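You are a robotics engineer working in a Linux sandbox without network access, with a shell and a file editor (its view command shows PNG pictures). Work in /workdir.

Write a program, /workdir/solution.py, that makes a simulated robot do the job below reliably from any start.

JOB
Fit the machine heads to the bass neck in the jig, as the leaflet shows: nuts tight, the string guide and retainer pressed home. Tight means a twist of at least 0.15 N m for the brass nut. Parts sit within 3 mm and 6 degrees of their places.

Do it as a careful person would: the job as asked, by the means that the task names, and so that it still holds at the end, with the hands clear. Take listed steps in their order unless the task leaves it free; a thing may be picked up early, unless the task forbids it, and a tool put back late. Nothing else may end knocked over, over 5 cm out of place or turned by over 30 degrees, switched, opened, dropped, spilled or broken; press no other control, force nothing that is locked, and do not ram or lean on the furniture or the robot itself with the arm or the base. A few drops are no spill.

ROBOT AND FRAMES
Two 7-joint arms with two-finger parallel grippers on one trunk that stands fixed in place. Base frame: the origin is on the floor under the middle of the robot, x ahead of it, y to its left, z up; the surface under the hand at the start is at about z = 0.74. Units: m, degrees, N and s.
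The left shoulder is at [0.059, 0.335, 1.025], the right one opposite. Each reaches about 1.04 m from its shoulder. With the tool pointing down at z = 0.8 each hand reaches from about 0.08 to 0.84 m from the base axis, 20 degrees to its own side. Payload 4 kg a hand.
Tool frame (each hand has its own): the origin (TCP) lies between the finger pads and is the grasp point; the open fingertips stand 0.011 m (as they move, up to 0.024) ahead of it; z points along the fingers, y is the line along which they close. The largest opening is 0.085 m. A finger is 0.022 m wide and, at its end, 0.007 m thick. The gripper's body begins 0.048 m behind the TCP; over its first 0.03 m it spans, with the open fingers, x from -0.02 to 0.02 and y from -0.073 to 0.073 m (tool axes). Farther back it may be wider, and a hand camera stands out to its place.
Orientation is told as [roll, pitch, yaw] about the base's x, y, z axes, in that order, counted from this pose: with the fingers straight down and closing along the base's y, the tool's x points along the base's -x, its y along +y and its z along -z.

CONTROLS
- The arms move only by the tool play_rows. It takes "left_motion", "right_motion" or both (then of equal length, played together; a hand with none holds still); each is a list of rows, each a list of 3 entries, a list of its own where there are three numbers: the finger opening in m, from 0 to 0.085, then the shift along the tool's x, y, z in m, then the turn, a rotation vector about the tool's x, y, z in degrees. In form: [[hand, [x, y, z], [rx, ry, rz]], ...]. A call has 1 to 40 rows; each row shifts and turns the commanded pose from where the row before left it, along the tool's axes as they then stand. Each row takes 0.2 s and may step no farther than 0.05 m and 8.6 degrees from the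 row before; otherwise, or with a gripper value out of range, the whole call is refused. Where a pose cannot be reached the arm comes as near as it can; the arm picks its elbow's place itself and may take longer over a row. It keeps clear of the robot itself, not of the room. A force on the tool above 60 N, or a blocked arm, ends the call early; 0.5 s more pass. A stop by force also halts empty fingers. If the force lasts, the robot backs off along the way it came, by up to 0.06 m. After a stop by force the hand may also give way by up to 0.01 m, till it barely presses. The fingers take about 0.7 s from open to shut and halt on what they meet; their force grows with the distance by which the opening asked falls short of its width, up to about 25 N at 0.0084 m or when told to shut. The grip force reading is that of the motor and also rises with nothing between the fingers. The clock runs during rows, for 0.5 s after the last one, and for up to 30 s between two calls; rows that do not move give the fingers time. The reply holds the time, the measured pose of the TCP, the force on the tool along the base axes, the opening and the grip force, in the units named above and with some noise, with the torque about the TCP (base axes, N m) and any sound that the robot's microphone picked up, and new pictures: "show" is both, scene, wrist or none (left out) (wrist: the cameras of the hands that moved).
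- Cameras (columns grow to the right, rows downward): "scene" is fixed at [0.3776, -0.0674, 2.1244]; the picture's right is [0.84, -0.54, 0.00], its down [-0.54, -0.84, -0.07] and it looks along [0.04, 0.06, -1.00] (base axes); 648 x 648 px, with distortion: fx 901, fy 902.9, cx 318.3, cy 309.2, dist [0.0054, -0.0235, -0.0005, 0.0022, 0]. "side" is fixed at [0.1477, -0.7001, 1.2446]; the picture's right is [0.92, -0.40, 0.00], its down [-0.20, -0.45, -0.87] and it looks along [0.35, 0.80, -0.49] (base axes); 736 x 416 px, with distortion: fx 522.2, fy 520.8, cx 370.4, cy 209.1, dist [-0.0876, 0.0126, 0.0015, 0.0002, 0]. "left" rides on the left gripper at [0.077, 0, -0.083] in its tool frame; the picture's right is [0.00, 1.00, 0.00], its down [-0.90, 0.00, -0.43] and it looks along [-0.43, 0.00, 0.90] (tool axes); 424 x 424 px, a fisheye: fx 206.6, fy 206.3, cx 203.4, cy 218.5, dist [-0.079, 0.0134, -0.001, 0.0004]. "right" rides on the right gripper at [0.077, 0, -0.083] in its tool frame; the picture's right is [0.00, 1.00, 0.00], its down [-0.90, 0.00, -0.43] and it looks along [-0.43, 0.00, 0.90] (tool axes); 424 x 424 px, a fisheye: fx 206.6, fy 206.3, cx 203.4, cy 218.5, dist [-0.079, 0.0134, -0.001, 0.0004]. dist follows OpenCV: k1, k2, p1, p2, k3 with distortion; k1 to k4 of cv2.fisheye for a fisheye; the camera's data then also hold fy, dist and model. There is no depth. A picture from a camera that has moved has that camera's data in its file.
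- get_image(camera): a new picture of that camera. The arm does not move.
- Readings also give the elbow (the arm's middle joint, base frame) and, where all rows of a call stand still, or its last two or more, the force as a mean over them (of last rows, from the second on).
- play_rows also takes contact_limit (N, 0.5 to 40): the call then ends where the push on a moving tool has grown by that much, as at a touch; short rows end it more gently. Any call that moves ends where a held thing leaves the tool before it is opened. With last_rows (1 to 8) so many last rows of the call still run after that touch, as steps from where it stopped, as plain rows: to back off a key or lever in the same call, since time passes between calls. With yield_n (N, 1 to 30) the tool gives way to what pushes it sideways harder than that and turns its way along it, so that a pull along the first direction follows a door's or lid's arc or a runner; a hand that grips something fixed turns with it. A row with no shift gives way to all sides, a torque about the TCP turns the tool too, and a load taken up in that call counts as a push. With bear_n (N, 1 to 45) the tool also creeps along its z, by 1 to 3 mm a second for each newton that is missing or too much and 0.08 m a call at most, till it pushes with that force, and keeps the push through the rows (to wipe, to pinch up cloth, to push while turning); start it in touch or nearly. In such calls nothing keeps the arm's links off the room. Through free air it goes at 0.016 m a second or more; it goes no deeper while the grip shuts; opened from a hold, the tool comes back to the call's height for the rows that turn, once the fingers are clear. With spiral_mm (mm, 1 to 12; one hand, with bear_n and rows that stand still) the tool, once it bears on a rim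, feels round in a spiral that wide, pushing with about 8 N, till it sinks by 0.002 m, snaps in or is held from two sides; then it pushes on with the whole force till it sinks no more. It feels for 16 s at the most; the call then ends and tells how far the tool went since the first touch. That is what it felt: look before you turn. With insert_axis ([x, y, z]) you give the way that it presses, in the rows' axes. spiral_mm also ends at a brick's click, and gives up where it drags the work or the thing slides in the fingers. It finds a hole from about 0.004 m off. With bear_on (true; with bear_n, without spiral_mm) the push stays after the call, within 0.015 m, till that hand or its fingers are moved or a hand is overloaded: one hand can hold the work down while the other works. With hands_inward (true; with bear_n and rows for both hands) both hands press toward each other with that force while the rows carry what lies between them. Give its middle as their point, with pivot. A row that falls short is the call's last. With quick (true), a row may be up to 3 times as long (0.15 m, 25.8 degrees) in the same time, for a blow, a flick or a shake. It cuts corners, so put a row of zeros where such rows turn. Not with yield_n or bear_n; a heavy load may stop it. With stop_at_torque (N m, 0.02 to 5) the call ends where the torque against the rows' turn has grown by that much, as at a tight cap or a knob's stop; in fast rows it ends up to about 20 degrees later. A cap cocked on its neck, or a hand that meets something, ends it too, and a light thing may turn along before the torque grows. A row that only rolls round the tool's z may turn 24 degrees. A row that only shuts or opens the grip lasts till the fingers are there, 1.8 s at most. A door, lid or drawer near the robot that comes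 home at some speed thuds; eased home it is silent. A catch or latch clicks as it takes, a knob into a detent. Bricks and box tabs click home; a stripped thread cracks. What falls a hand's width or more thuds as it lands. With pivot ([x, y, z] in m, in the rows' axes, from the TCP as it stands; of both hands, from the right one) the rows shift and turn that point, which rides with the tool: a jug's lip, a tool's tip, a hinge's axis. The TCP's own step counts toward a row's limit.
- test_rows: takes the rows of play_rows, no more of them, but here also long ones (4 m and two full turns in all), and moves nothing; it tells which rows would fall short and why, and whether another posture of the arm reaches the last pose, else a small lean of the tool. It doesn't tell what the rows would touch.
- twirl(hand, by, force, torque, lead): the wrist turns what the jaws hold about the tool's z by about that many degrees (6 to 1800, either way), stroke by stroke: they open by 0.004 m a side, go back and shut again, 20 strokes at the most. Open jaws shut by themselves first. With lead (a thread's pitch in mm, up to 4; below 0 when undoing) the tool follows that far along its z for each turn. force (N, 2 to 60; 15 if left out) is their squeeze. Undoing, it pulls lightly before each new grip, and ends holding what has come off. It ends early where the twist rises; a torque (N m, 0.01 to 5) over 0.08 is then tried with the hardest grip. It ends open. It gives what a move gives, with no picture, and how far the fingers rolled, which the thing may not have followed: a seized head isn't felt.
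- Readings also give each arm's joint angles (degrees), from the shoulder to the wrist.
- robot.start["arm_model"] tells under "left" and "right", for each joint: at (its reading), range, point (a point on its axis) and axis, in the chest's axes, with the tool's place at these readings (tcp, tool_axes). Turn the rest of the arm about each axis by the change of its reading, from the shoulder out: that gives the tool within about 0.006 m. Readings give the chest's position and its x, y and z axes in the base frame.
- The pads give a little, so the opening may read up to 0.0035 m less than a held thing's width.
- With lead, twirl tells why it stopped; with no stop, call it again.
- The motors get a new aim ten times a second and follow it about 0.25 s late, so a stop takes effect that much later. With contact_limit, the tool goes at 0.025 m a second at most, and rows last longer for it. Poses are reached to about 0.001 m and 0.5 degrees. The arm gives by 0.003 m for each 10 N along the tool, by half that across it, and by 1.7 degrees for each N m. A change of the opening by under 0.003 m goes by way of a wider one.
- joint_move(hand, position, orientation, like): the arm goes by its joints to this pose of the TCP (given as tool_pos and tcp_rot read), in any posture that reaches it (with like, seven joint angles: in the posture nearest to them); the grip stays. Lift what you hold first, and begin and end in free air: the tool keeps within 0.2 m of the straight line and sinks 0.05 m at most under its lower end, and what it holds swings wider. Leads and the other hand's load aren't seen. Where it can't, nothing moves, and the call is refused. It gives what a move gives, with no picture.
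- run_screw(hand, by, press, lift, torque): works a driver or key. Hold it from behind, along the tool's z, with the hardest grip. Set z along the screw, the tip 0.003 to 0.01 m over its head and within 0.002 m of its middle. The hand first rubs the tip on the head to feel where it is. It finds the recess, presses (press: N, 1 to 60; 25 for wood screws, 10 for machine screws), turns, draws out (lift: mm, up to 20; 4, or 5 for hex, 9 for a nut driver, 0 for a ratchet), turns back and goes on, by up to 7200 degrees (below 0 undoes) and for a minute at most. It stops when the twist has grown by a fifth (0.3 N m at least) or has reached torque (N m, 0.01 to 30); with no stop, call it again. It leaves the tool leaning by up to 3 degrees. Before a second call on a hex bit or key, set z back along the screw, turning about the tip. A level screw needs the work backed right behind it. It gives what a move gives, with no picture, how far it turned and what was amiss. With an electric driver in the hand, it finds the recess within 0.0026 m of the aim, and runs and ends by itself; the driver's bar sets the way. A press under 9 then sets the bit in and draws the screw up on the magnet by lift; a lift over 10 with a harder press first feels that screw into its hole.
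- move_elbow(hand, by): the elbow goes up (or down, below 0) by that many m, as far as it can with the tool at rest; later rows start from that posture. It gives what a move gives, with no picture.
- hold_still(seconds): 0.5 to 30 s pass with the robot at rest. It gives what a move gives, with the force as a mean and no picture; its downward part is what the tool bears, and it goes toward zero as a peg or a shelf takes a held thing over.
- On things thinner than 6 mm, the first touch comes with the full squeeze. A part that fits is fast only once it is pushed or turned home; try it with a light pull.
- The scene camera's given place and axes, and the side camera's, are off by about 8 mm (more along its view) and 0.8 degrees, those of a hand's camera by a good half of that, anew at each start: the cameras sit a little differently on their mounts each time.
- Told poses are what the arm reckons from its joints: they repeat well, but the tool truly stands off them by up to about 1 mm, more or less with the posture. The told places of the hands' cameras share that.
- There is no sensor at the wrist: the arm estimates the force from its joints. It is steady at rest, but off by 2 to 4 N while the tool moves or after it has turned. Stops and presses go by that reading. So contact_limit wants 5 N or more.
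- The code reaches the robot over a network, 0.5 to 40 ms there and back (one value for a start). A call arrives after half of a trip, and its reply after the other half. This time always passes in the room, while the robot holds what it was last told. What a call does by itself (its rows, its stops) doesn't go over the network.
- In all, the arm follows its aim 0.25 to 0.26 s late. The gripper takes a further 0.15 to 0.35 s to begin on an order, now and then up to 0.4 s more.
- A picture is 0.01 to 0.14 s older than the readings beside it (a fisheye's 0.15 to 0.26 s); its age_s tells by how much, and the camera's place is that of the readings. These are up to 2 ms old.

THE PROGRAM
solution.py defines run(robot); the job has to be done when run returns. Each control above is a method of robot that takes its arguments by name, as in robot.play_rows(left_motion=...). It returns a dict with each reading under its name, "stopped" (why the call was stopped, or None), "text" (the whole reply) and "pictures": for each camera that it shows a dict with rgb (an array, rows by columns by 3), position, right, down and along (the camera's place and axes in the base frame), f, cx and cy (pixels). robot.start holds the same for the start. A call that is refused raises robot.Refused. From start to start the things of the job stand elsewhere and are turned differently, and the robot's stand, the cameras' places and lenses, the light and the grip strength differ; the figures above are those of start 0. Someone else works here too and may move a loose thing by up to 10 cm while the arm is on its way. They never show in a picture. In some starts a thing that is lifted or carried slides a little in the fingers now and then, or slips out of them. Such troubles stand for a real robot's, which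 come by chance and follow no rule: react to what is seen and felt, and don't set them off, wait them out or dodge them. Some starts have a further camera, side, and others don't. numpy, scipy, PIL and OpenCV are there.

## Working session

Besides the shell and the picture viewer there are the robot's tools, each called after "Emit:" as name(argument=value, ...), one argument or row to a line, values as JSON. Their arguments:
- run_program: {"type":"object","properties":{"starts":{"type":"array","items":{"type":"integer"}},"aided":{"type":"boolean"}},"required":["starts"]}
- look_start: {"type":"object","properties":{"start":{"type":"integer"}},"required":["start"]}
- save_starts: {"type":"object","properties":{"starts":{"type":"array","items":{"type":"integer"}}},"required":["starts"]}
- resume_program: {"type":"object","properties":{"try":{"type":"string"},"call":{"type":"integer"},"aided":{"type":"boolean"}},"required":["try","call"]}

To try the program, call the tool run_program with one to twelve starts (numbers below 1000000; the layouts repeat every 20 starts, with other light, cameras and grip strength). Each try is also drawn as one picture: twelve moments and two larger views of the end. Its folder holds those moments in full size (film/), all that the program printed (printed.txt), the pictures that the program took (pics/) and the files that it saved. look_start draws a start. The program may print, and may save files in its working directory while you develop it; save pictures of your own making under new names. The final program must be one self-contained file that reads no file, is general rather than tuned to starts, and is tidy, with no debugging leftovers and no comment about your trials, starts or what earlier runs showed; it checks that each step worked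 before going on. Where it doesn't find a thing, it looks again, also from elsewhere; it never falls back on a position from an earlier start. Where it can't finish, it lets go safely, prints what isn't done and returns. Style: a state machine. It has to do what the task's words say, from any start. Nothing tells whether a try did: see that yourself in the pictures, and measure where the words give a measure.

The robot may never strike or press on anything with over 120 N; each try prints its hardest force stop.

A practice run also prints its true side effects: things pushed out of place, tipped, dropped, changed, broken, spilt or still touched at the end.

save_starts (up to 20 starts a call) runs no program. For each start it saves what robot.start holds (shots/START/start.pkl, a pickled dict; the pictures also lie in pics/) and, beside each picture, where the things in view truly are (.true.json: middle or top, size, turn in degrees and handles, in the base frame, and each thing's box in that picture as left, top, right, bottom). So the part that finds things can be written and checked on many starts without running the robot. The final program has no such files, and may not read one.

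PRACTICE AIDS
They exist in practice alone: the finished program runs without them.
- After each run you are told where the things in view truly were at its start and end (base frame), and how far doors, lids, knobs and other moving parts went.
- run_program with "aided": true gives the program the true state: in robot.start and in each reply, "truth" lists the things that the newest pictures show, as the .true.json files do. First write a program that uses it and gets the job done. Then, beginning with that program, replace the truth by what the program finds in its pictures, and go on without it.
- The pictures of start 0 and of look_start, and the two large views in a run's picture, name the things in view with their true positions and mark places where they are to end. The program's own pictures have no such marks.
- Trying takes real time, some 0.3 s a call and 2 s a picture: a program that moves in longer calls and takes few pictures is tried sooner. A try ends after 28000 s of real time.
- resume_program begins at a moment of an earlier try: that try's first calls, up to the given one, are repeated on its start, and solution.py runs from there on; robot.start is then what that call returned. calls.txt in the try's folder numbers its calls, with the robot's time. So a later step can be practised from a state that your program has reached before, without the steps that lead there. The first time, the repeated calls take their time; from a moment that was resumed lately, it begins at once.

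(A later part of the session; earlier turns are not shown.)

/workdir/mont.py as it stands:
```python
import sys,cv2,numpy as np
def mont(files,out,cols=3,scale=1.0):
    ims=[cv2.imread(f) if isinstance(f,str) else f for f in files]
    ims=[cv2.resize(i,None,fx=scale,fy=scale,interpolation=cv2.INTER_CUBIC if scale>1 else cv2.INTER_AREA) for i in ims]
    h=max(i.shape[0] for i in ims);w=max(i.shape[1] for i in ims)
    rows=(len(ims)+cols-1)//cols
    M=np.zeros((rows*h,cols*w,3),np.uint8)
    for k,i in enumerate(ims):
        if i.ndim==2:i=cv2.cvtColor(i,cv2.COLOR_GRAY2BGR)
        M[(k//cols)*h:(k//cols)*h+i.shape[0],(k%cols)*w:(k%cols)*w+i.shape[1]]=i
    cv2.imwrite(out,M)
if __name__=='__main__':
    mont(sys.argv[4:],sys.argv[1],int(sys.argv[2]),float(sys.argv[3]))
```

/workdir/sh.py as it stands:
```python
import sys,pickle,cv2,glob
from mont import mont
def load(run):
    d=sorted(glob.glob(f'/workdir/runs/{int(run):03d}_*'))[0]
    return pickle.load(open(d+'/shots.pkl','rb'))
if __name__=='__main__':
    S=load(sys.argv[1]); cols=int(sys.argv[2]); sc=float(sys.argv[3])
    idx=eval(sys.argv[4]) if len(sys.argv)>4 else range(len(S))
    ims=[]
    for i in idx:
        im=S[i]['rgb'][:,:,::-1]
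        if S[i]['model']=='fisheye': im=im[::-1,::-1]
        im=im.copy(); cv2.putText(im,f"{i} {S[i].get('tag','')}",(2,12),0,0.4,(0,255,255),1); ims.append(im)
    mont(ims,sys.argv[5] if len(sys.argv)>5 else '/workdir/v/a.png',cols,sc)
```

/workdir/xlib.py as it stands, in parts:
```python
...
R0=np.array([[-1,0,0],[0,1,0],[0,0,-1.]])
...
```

View /workdir/v/a.png

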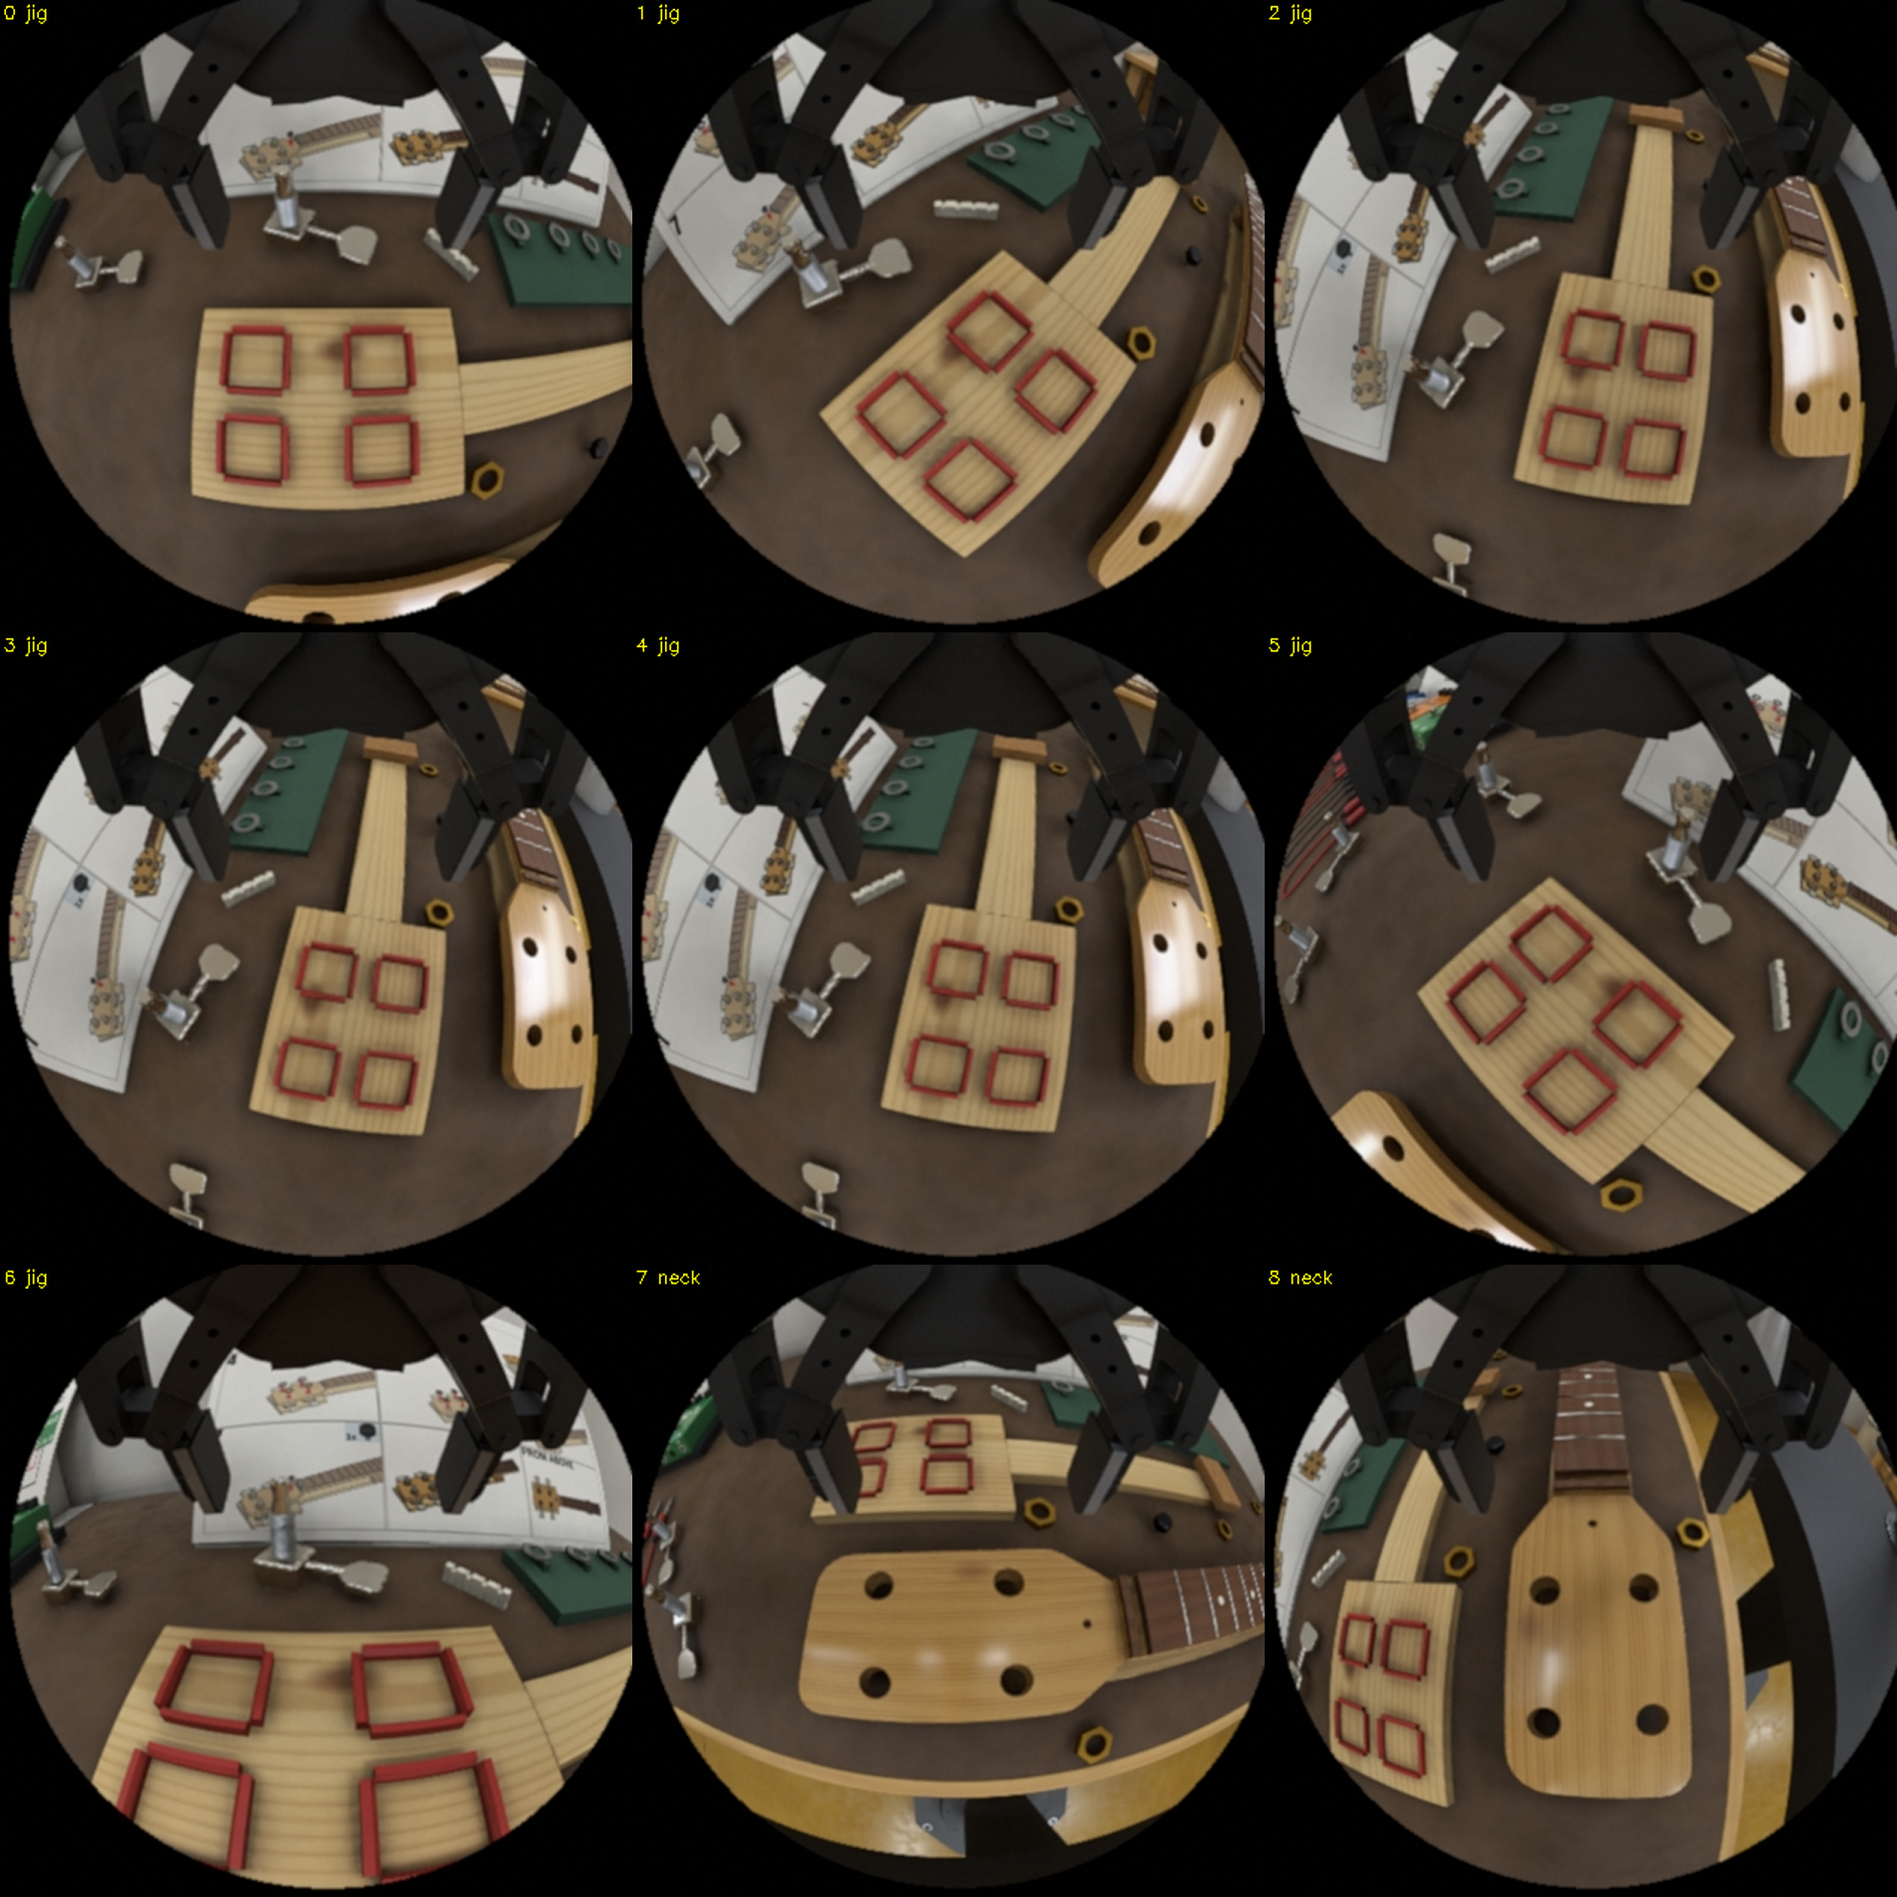

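View /workdir/v/b.png

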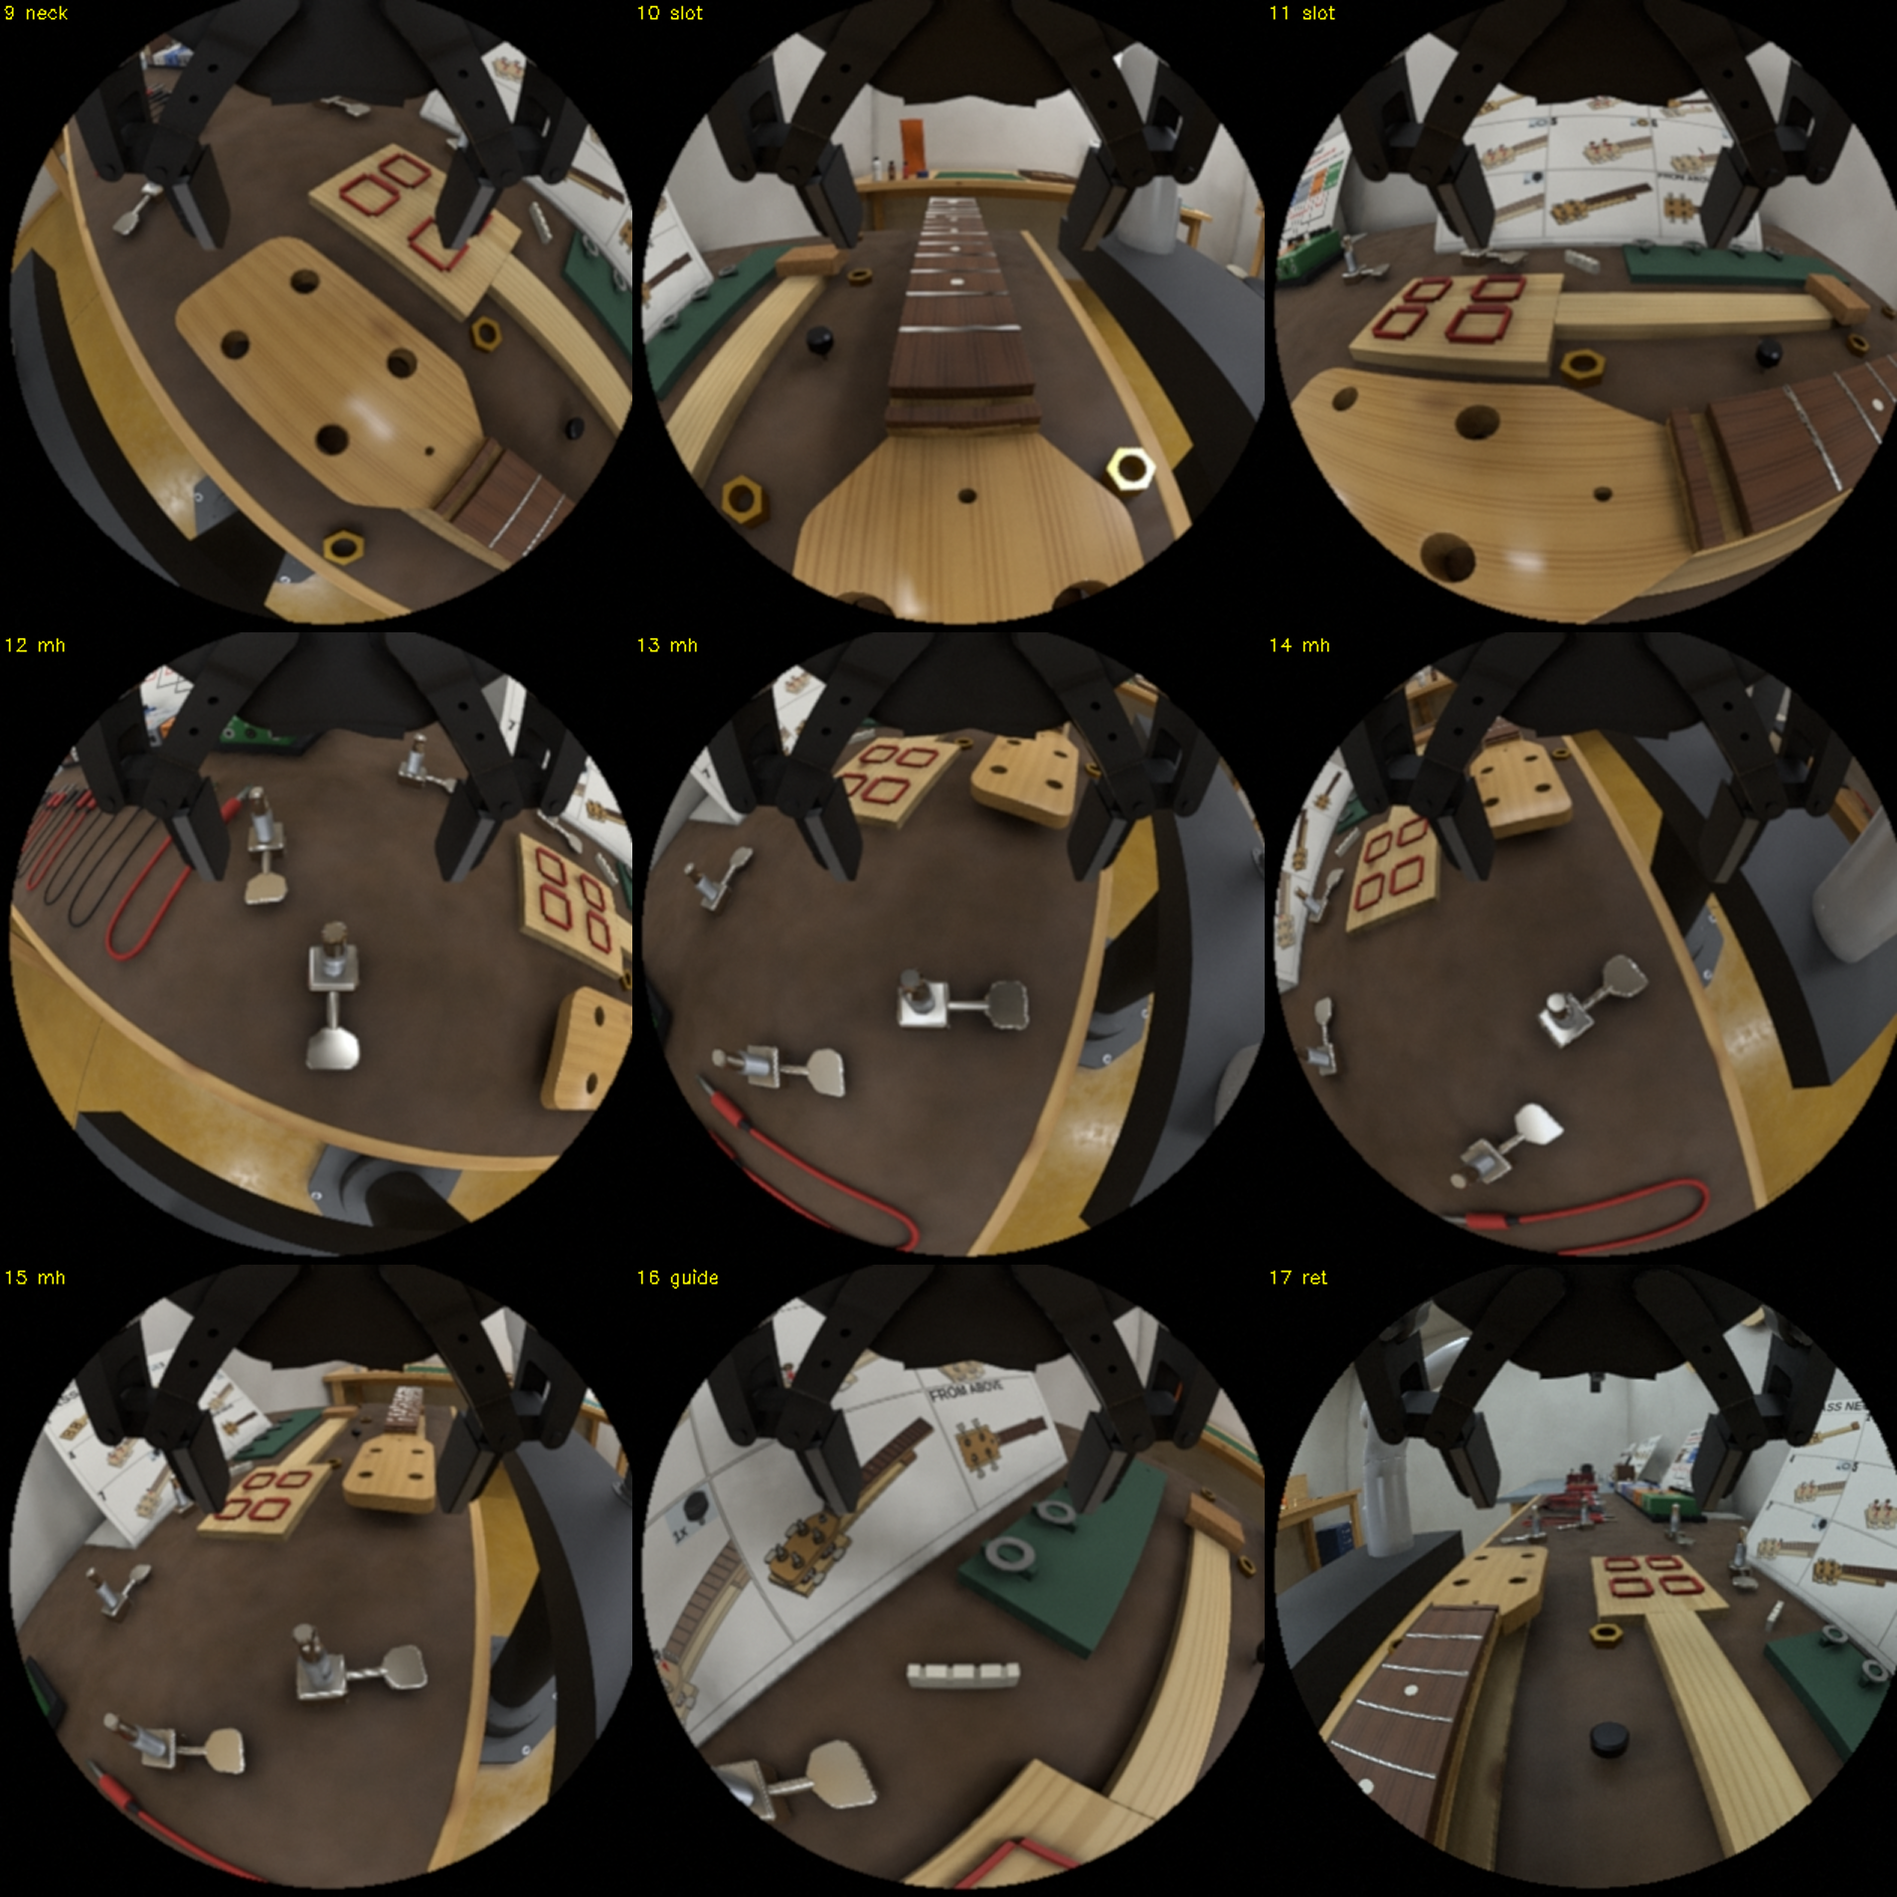

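View /workdir/v/c.png

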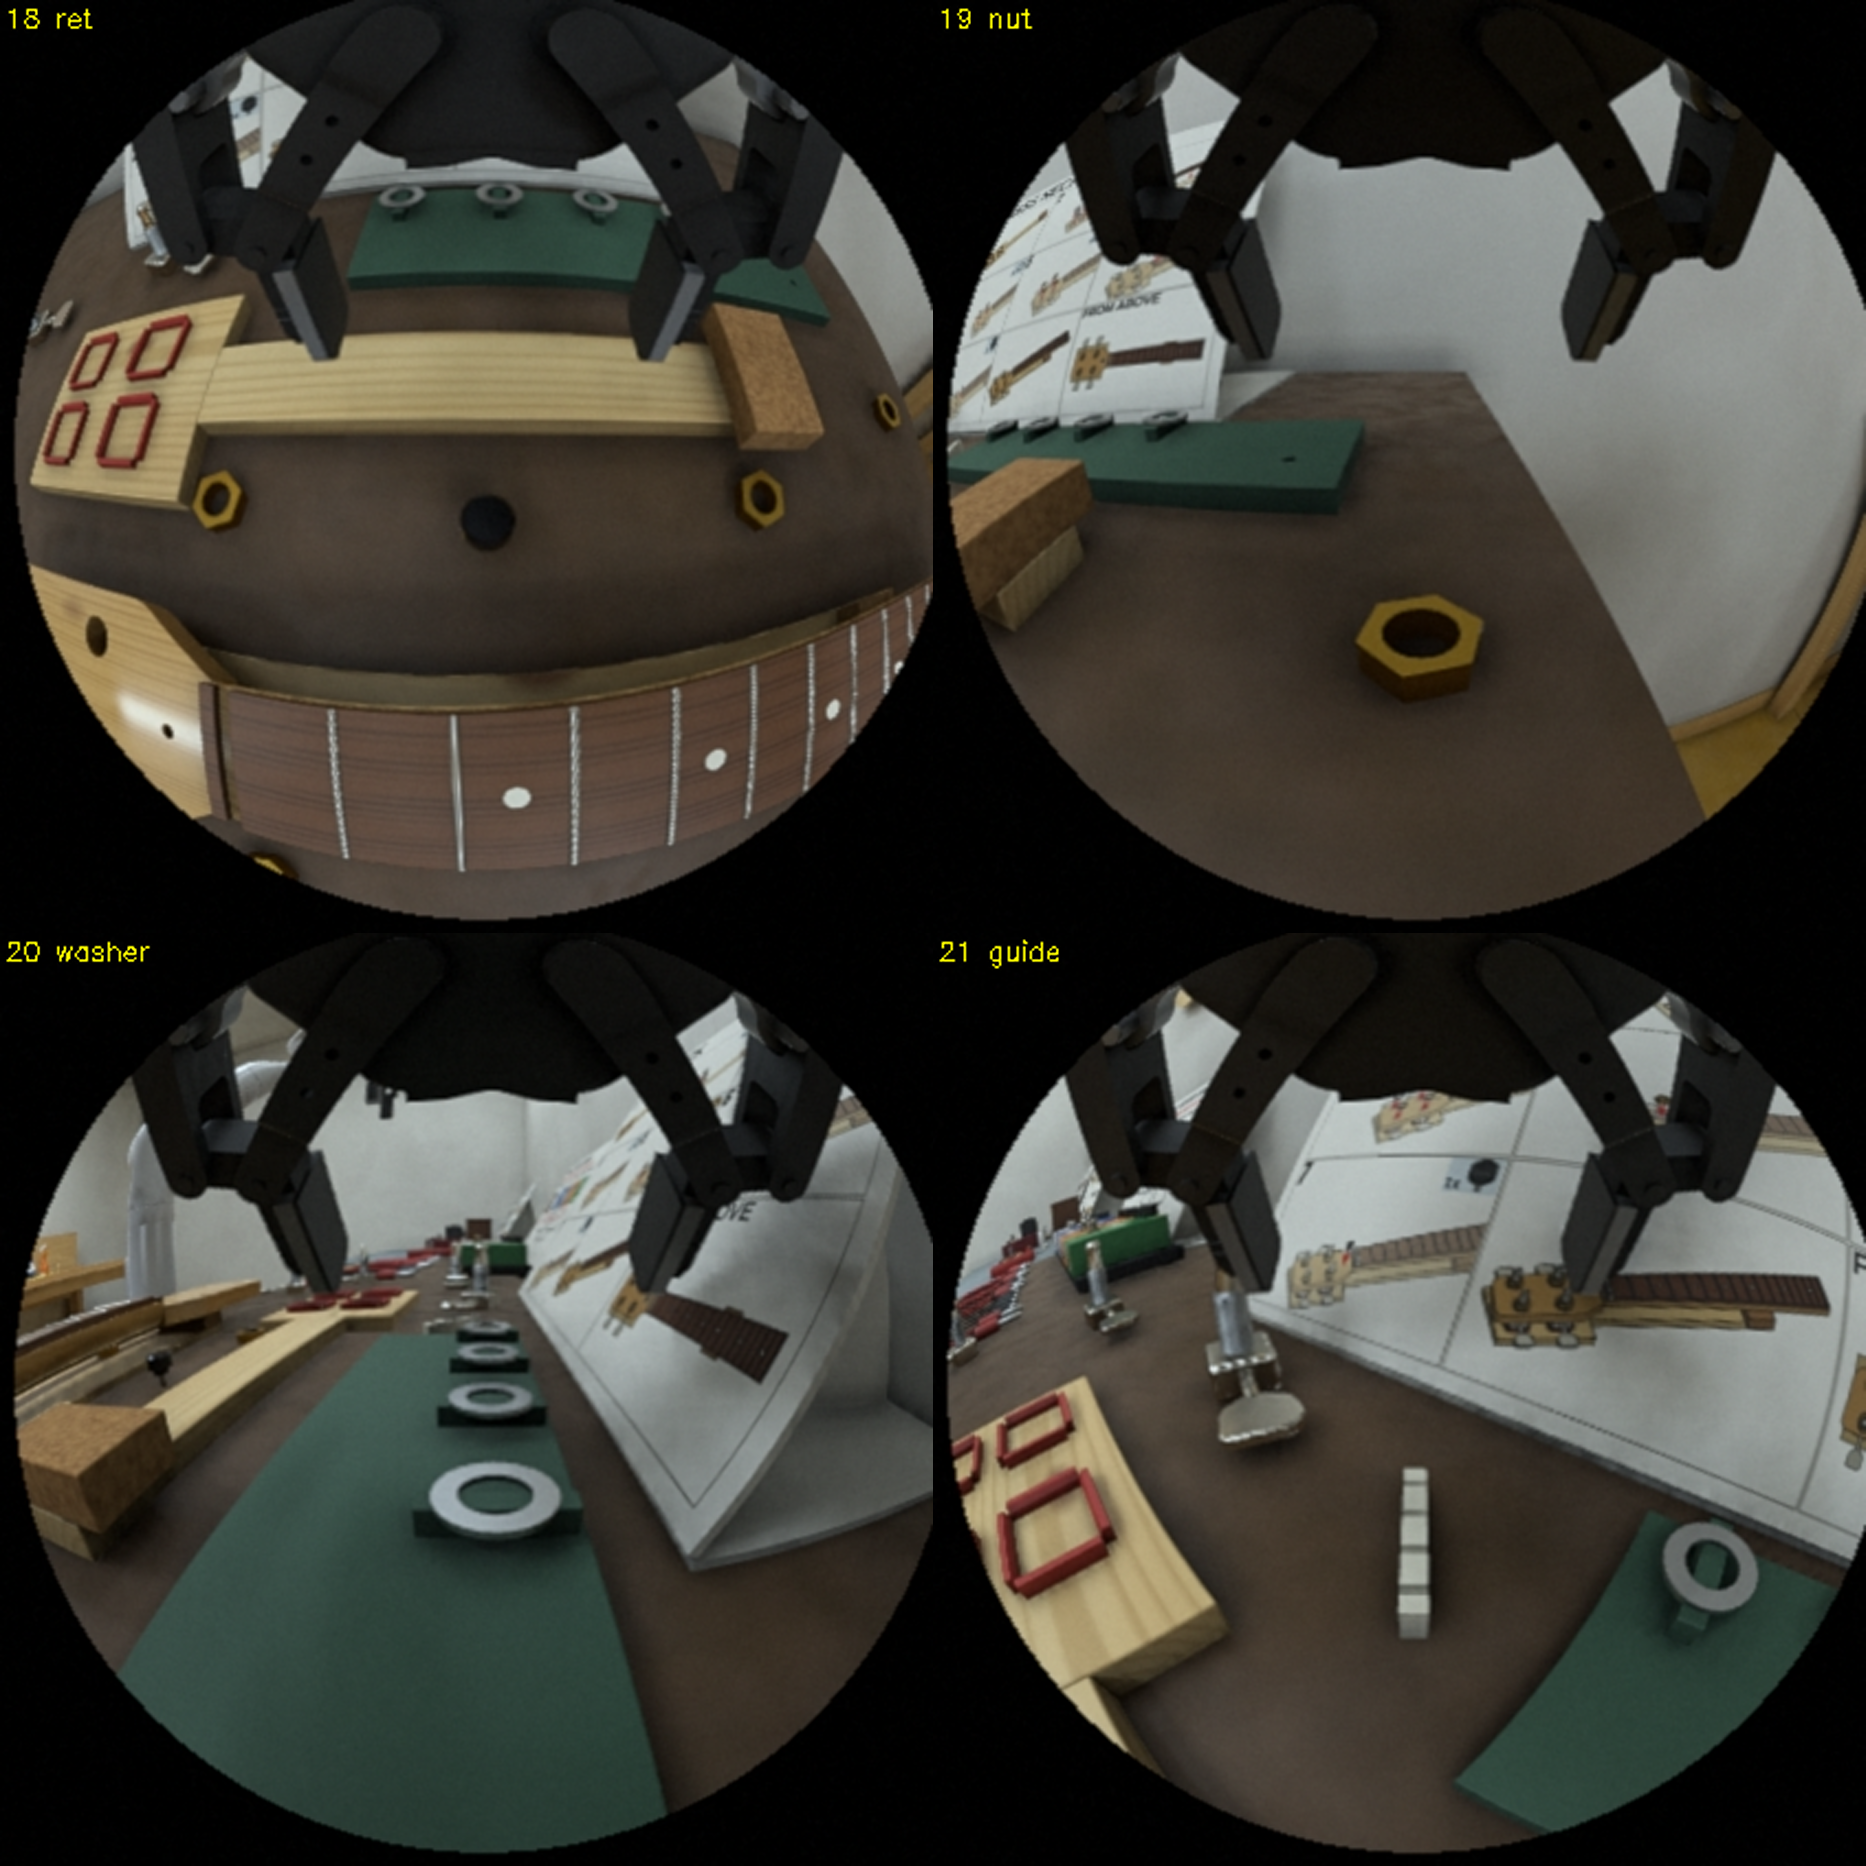

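```bash
cd /workdir; grep -E "grip|STOP" runs/003_start0/printed.txt | sed -E 's/ F .* q / q /'
```

```text
6.2 left grip 0.0850 -> [0.5444, 0.1254, 0.8257] [0.0, 0.0, 0.0] q [4.3, 47.2, -32.6, 86.3, 28.9, 55.0, 134.7]
10.2 left grip 0.0850 -> [0.5324, 0.0974, 0.8248] [-0.2, 0.2, -45.0] q [2.3, 51.1, -43.6, 85.7, 38.5, 59.2, 169.5]
14.8 left grip 0.0850 -> [0.5098, 0.0886, 0.8568] [0.1, 0.2, -79.2] q [-3.6, 89.6, -113.8, 87.5, 90.8, 114.0, 175.4]
17.8 left grip 0.0850 -> [0.509, 0.0891, 0.8603] [0.1, 0.2, -79.1] q [-2.6, 91.3, -117.2, 87.6, 92.8, 117.3, 175.2]
20.9 left grip 0.0850 -> [0.5076, 0.0908, 0.8602] [0.1, 0.2, -79.6] q [-2.8, 91.4, -117.3, 88.0, 92.7, 117.4, 175.4]
26.9 left grip 0.0850 -> [0.5325, 0.1528, 0.8242] [0.0, 0.2, 44.7] q [-16.4, 74.4, -87.0, 90.3, 74.2, 86.9, 62.2]
31.9 left grip 0.0850 -> [0.5572, 0.1254, 0.8098] [0.0, -34.9, 0.4] q [-10.7, 71.5, -76.9, 117.7, 113.2, 81.2, 68.0]
36.0 left grip 0.0850 -> [0.3865, 0.0898, 0.8328] [0.0, 0.3, 0.0] q [-8.1, 70.7, -90.3, 109.9, 71.3, 83.8, 79.2]
41.4 left grip 0.0850 -> [0.343, 0.0464, 0.8338] [0.0, 0.1, -89.7] q [1.7, 79.1, -99.5, 110.9, 76.4, 95.0, 155.6]
47.6 left grip 0.0850 -> [0.3745, 0.1204, 0.833] [-0.1, -0.1, 44.9] q [-12.5, 63.6, -85.3, 115.3, 67.6, 75.1, 36.3]
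54.0 left grip 0.0850 -> [0.3448, -0.0467, 0.8284] [-0.4, -35.1, -89.9] q [-11.0, 83.1, -93.2, 123.2, 97.2, 56.7, 153.1]
59.3 left grip 0.0850 -> [0.421, 0.0297, 0.8288] [0.1, -35.0, -0.1] q [13.0, 70.9, -81.5, 122.6, 103.2, 97.4, 45.6]
64.5 left grip 0.0850 -> [0.3645, 0.3316, 0.8375] [-0.1, 0.1, 21.1] q [-47.2, 79.5, -106.3, 127.9, 71.5, 96.0, 75.7]
70.5 left grip 0.0850 -> [0.3418, 0.2807, 0.8375] [0.1, 0.1, -68.8] q [-36.3, 81.2, -109.3, 131.2, 70.5, 98.5, 151.0]
74.5 left grip 0.0850 -> [0.3184, 0.289, 0.8601] [0.0, 0.1, -106.9] q [-28.7, 91.2, -127.6, 133.7, 62.8, 117.2, 175.7]
78.7 left grip 0.0850 -> [0.3346, 0.2955, 0.8595] [9.7, -20.6, -75.1] q [-58.0, 84.0, -120.8, 144.8, 76.0, 85.0, 162.6]
84.1 left grip 0.0850 -> [0.6124, 0.0083, 0.811] [0.2, -20.0, -48.9] q [-6.7, 86.0, -96.1, 83.8, 96.4, 78.9, 151.1]
95.0 right grip 0.0850 -> [0.4236, -0.0278, 0.8592] [1.2, -43.9, 86.4] q [-24.9, 104.3, -114.9, 120.0, 93.3, 74.7, 175.4]
100.5 right grip 0.0850 -> [0.4703, -0.0671, 0.8024] [-0.2, 0.1, 0.0] q [-5.0, 83.2, -95.1, 94.8, 82.6, 94.7, 89.6]
105.2 right grip 0.0850 -> [0.5404, -0.3061, 0.8043] [-0.3, -45.1, 0.3] q [-41.3, 88.2, -84.2, 140.0, 137.8, 92.6, 80.4]
112.0 right grip 0.0850 -> [0.6056, -0.1344, 0.8054] [-0.1, -45.2, 89.8] q [-18.5, 59.3, -28.7, 84.7, 150.2, -45.3, 114.4]
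117.0 right grip 0.0850 -> [0.6242, 0.0756, 0.8027] [-0.2, -35.2, 41.4] q [34.6, 49.2, 1.3, 91.5, 130.6, -6.5, 54.9]
```

```bash
cd /workdir; cat > cam0.py <<'E'
import numpy as np, cv2
from xlib import *
from sh import load
from mont import mont
class V:
    def __init__(s,p,corr=None):
        s.p=p; s.rgb=p['rgb']; s.f=np.array([p['f'],p['fy']]); s.c=np.array([p['cx'],p['cy']]); s.k=np.array(p['dist']); s.fish=p['model']=='fisheye'
        A=np.stack([p['right'],p['down'],p['along']],1); u,_,vt=np.linalg.svd(A); s.R0=u@vt; s.o0=np.array(p['position']); s.set(corr)
    def set(s,corr):
        if corr is None: corr=np.zeros(6)
        s.o=s.o0+s.R0@corr[:3]; s.R=s.R0@Rot.from_rotvec(corr[3:6]).as_matrix()
        if len(corr)>6: s.o=s.o+corr[6:9]
    def proj(s,P):
        q=(np.asarray(P)-s.o)@s.R
        if s.fish:
            r=np.hypot(q[...,0],q[...,1])+1e-12; t=np.arctan2(r,q[...,2]); t2=t*t; k=s.k
            d=t*(1+t2*(k[0]+t2*(k[1]+t2*(k[2]+t2*k[3]))))
            return q[...,:2]*(d/r)[...,None]*s.f+s.c
        x=q[...,0]/q[...,2];y=q[...,1]/q[...,2];r2=x*x+y*y;k=s.k;a=1+r2*(k[0]+r2*(k[1]+r2*k[4]))
        return np.stack([x*a+2*k[2]*x*y+k[3]*(r2+2*x*x),y*a+k[2]*(r2+2*y*y)+2*k[3]*x*y],-1)*s.f+s.c
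    def ray(s,uv):
        m=(np.asarray(uv,float)-s.c)/s.f; d=np.linalg.norm(m,axis=-1)+1e-12; t=d.copy(); k=s.k
        for _ in range(12):
            t2=t*t; t=d/(1+t2*(k[0]+t2*(k[1]+t2*(k[2]+t2*k[3]))))
        return np.concatenate([m*(np.sin(t)/d)[...,None],np.cos(t)[...,None]],-1)@s.R.T
    def hit(s,uv,z):
        r=s.ray(uv); return s.o+r*((z-s.o[2])/r[...,2])[...,None]
    def plane(s,c,u,v,w,h,res,interp=cv2.INTER_CUBIC):
        a=(np.arange(int(round(w/res)))+.5)*res-w/2; b=(np.arange(int(round(h/res)))+.5)*res-h/2
        P=np.array(c)+a[None,:,None]*np.array(u)+b[:,None,None]*np.array(v)
        uv=s.proj(P).astype(np.float32)
        return cv2.remap(s.rgb,uv[...,0],uv[...,1],interp)[:,:,::-1].copy()
    def top(s,c,w,h,res,yaw=0):
        a=np.radians(yaw)
        return s.plane(c,[np.sin(a),-np.cos(a),0],[-np.cos(a),-np.sin(a),0],w,h,res)
def grid(im,res,step=0.01):
    im=im.copy();h,w=im.shape[:2]
    n=int(max(h,w)*res/step)
    for i in range(-n,n+1):
        for j in range(-n,n+1):
            x=int(round(w/2+i*step/res-.5));y=int(round(h/2+j*step/res-.5))
            cv2.drawMarker(im,(x,y),(255,255,0) if i or j else (0,0,255),cv2.MARKER_CROSS,5,1)
    return im
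E
cat > ba0.py <<'E'
from cam0 import *
from scipy.optimize import least_squares
S=load(3)
for cam in('left','right'):
    Vs=[V(p) for p in S if p['cam']==cam]
    for v in Vs[:4]:
        p,R=v.p[cam+'_pose']; print(R.T@(v.o-p),Rot.from_matrix(R.T@v.R).as_euler('xyz',degrees=True))
Vs=[V(p) for p in S[:7]]
ims=[grid(v.top([0.5,0.12,0.752],0.16,0.12,0.00025),0.00025) for v in Vs[:3]+Vs[4:]]
mont(ims,'v/a.png',3,1)
E
python3 ba0.py
```

```text
[ 0.0773 -0.001  -0.0823] [-25.4939  -0.0612  90.0224]
[ 0.0762 -0.0011 -0.082 ] [-25.5551  -0.0092  89.9832]
[ 0.076  -0.0008 -0.0823] [-25.5988   0.0087  89.9398]
[ 0.076  -0.0008 -0.082 ] [-25.5942   0.011   90.0426]
[ 0.0776 -0.0014 -0.0827] [-25.3643  -0.0302  90.022 ]
[ 0.0752 -0.0002 -0.0823] [-25.471   -0.1017  89.9958]
[ 0.0765 -0.0002 -0.0815] [-25.5123  -0.0285  89.9166]
[ 0.0776 -0.0013 -0.0831] [-25.355   -0.0282  90.0055]
```

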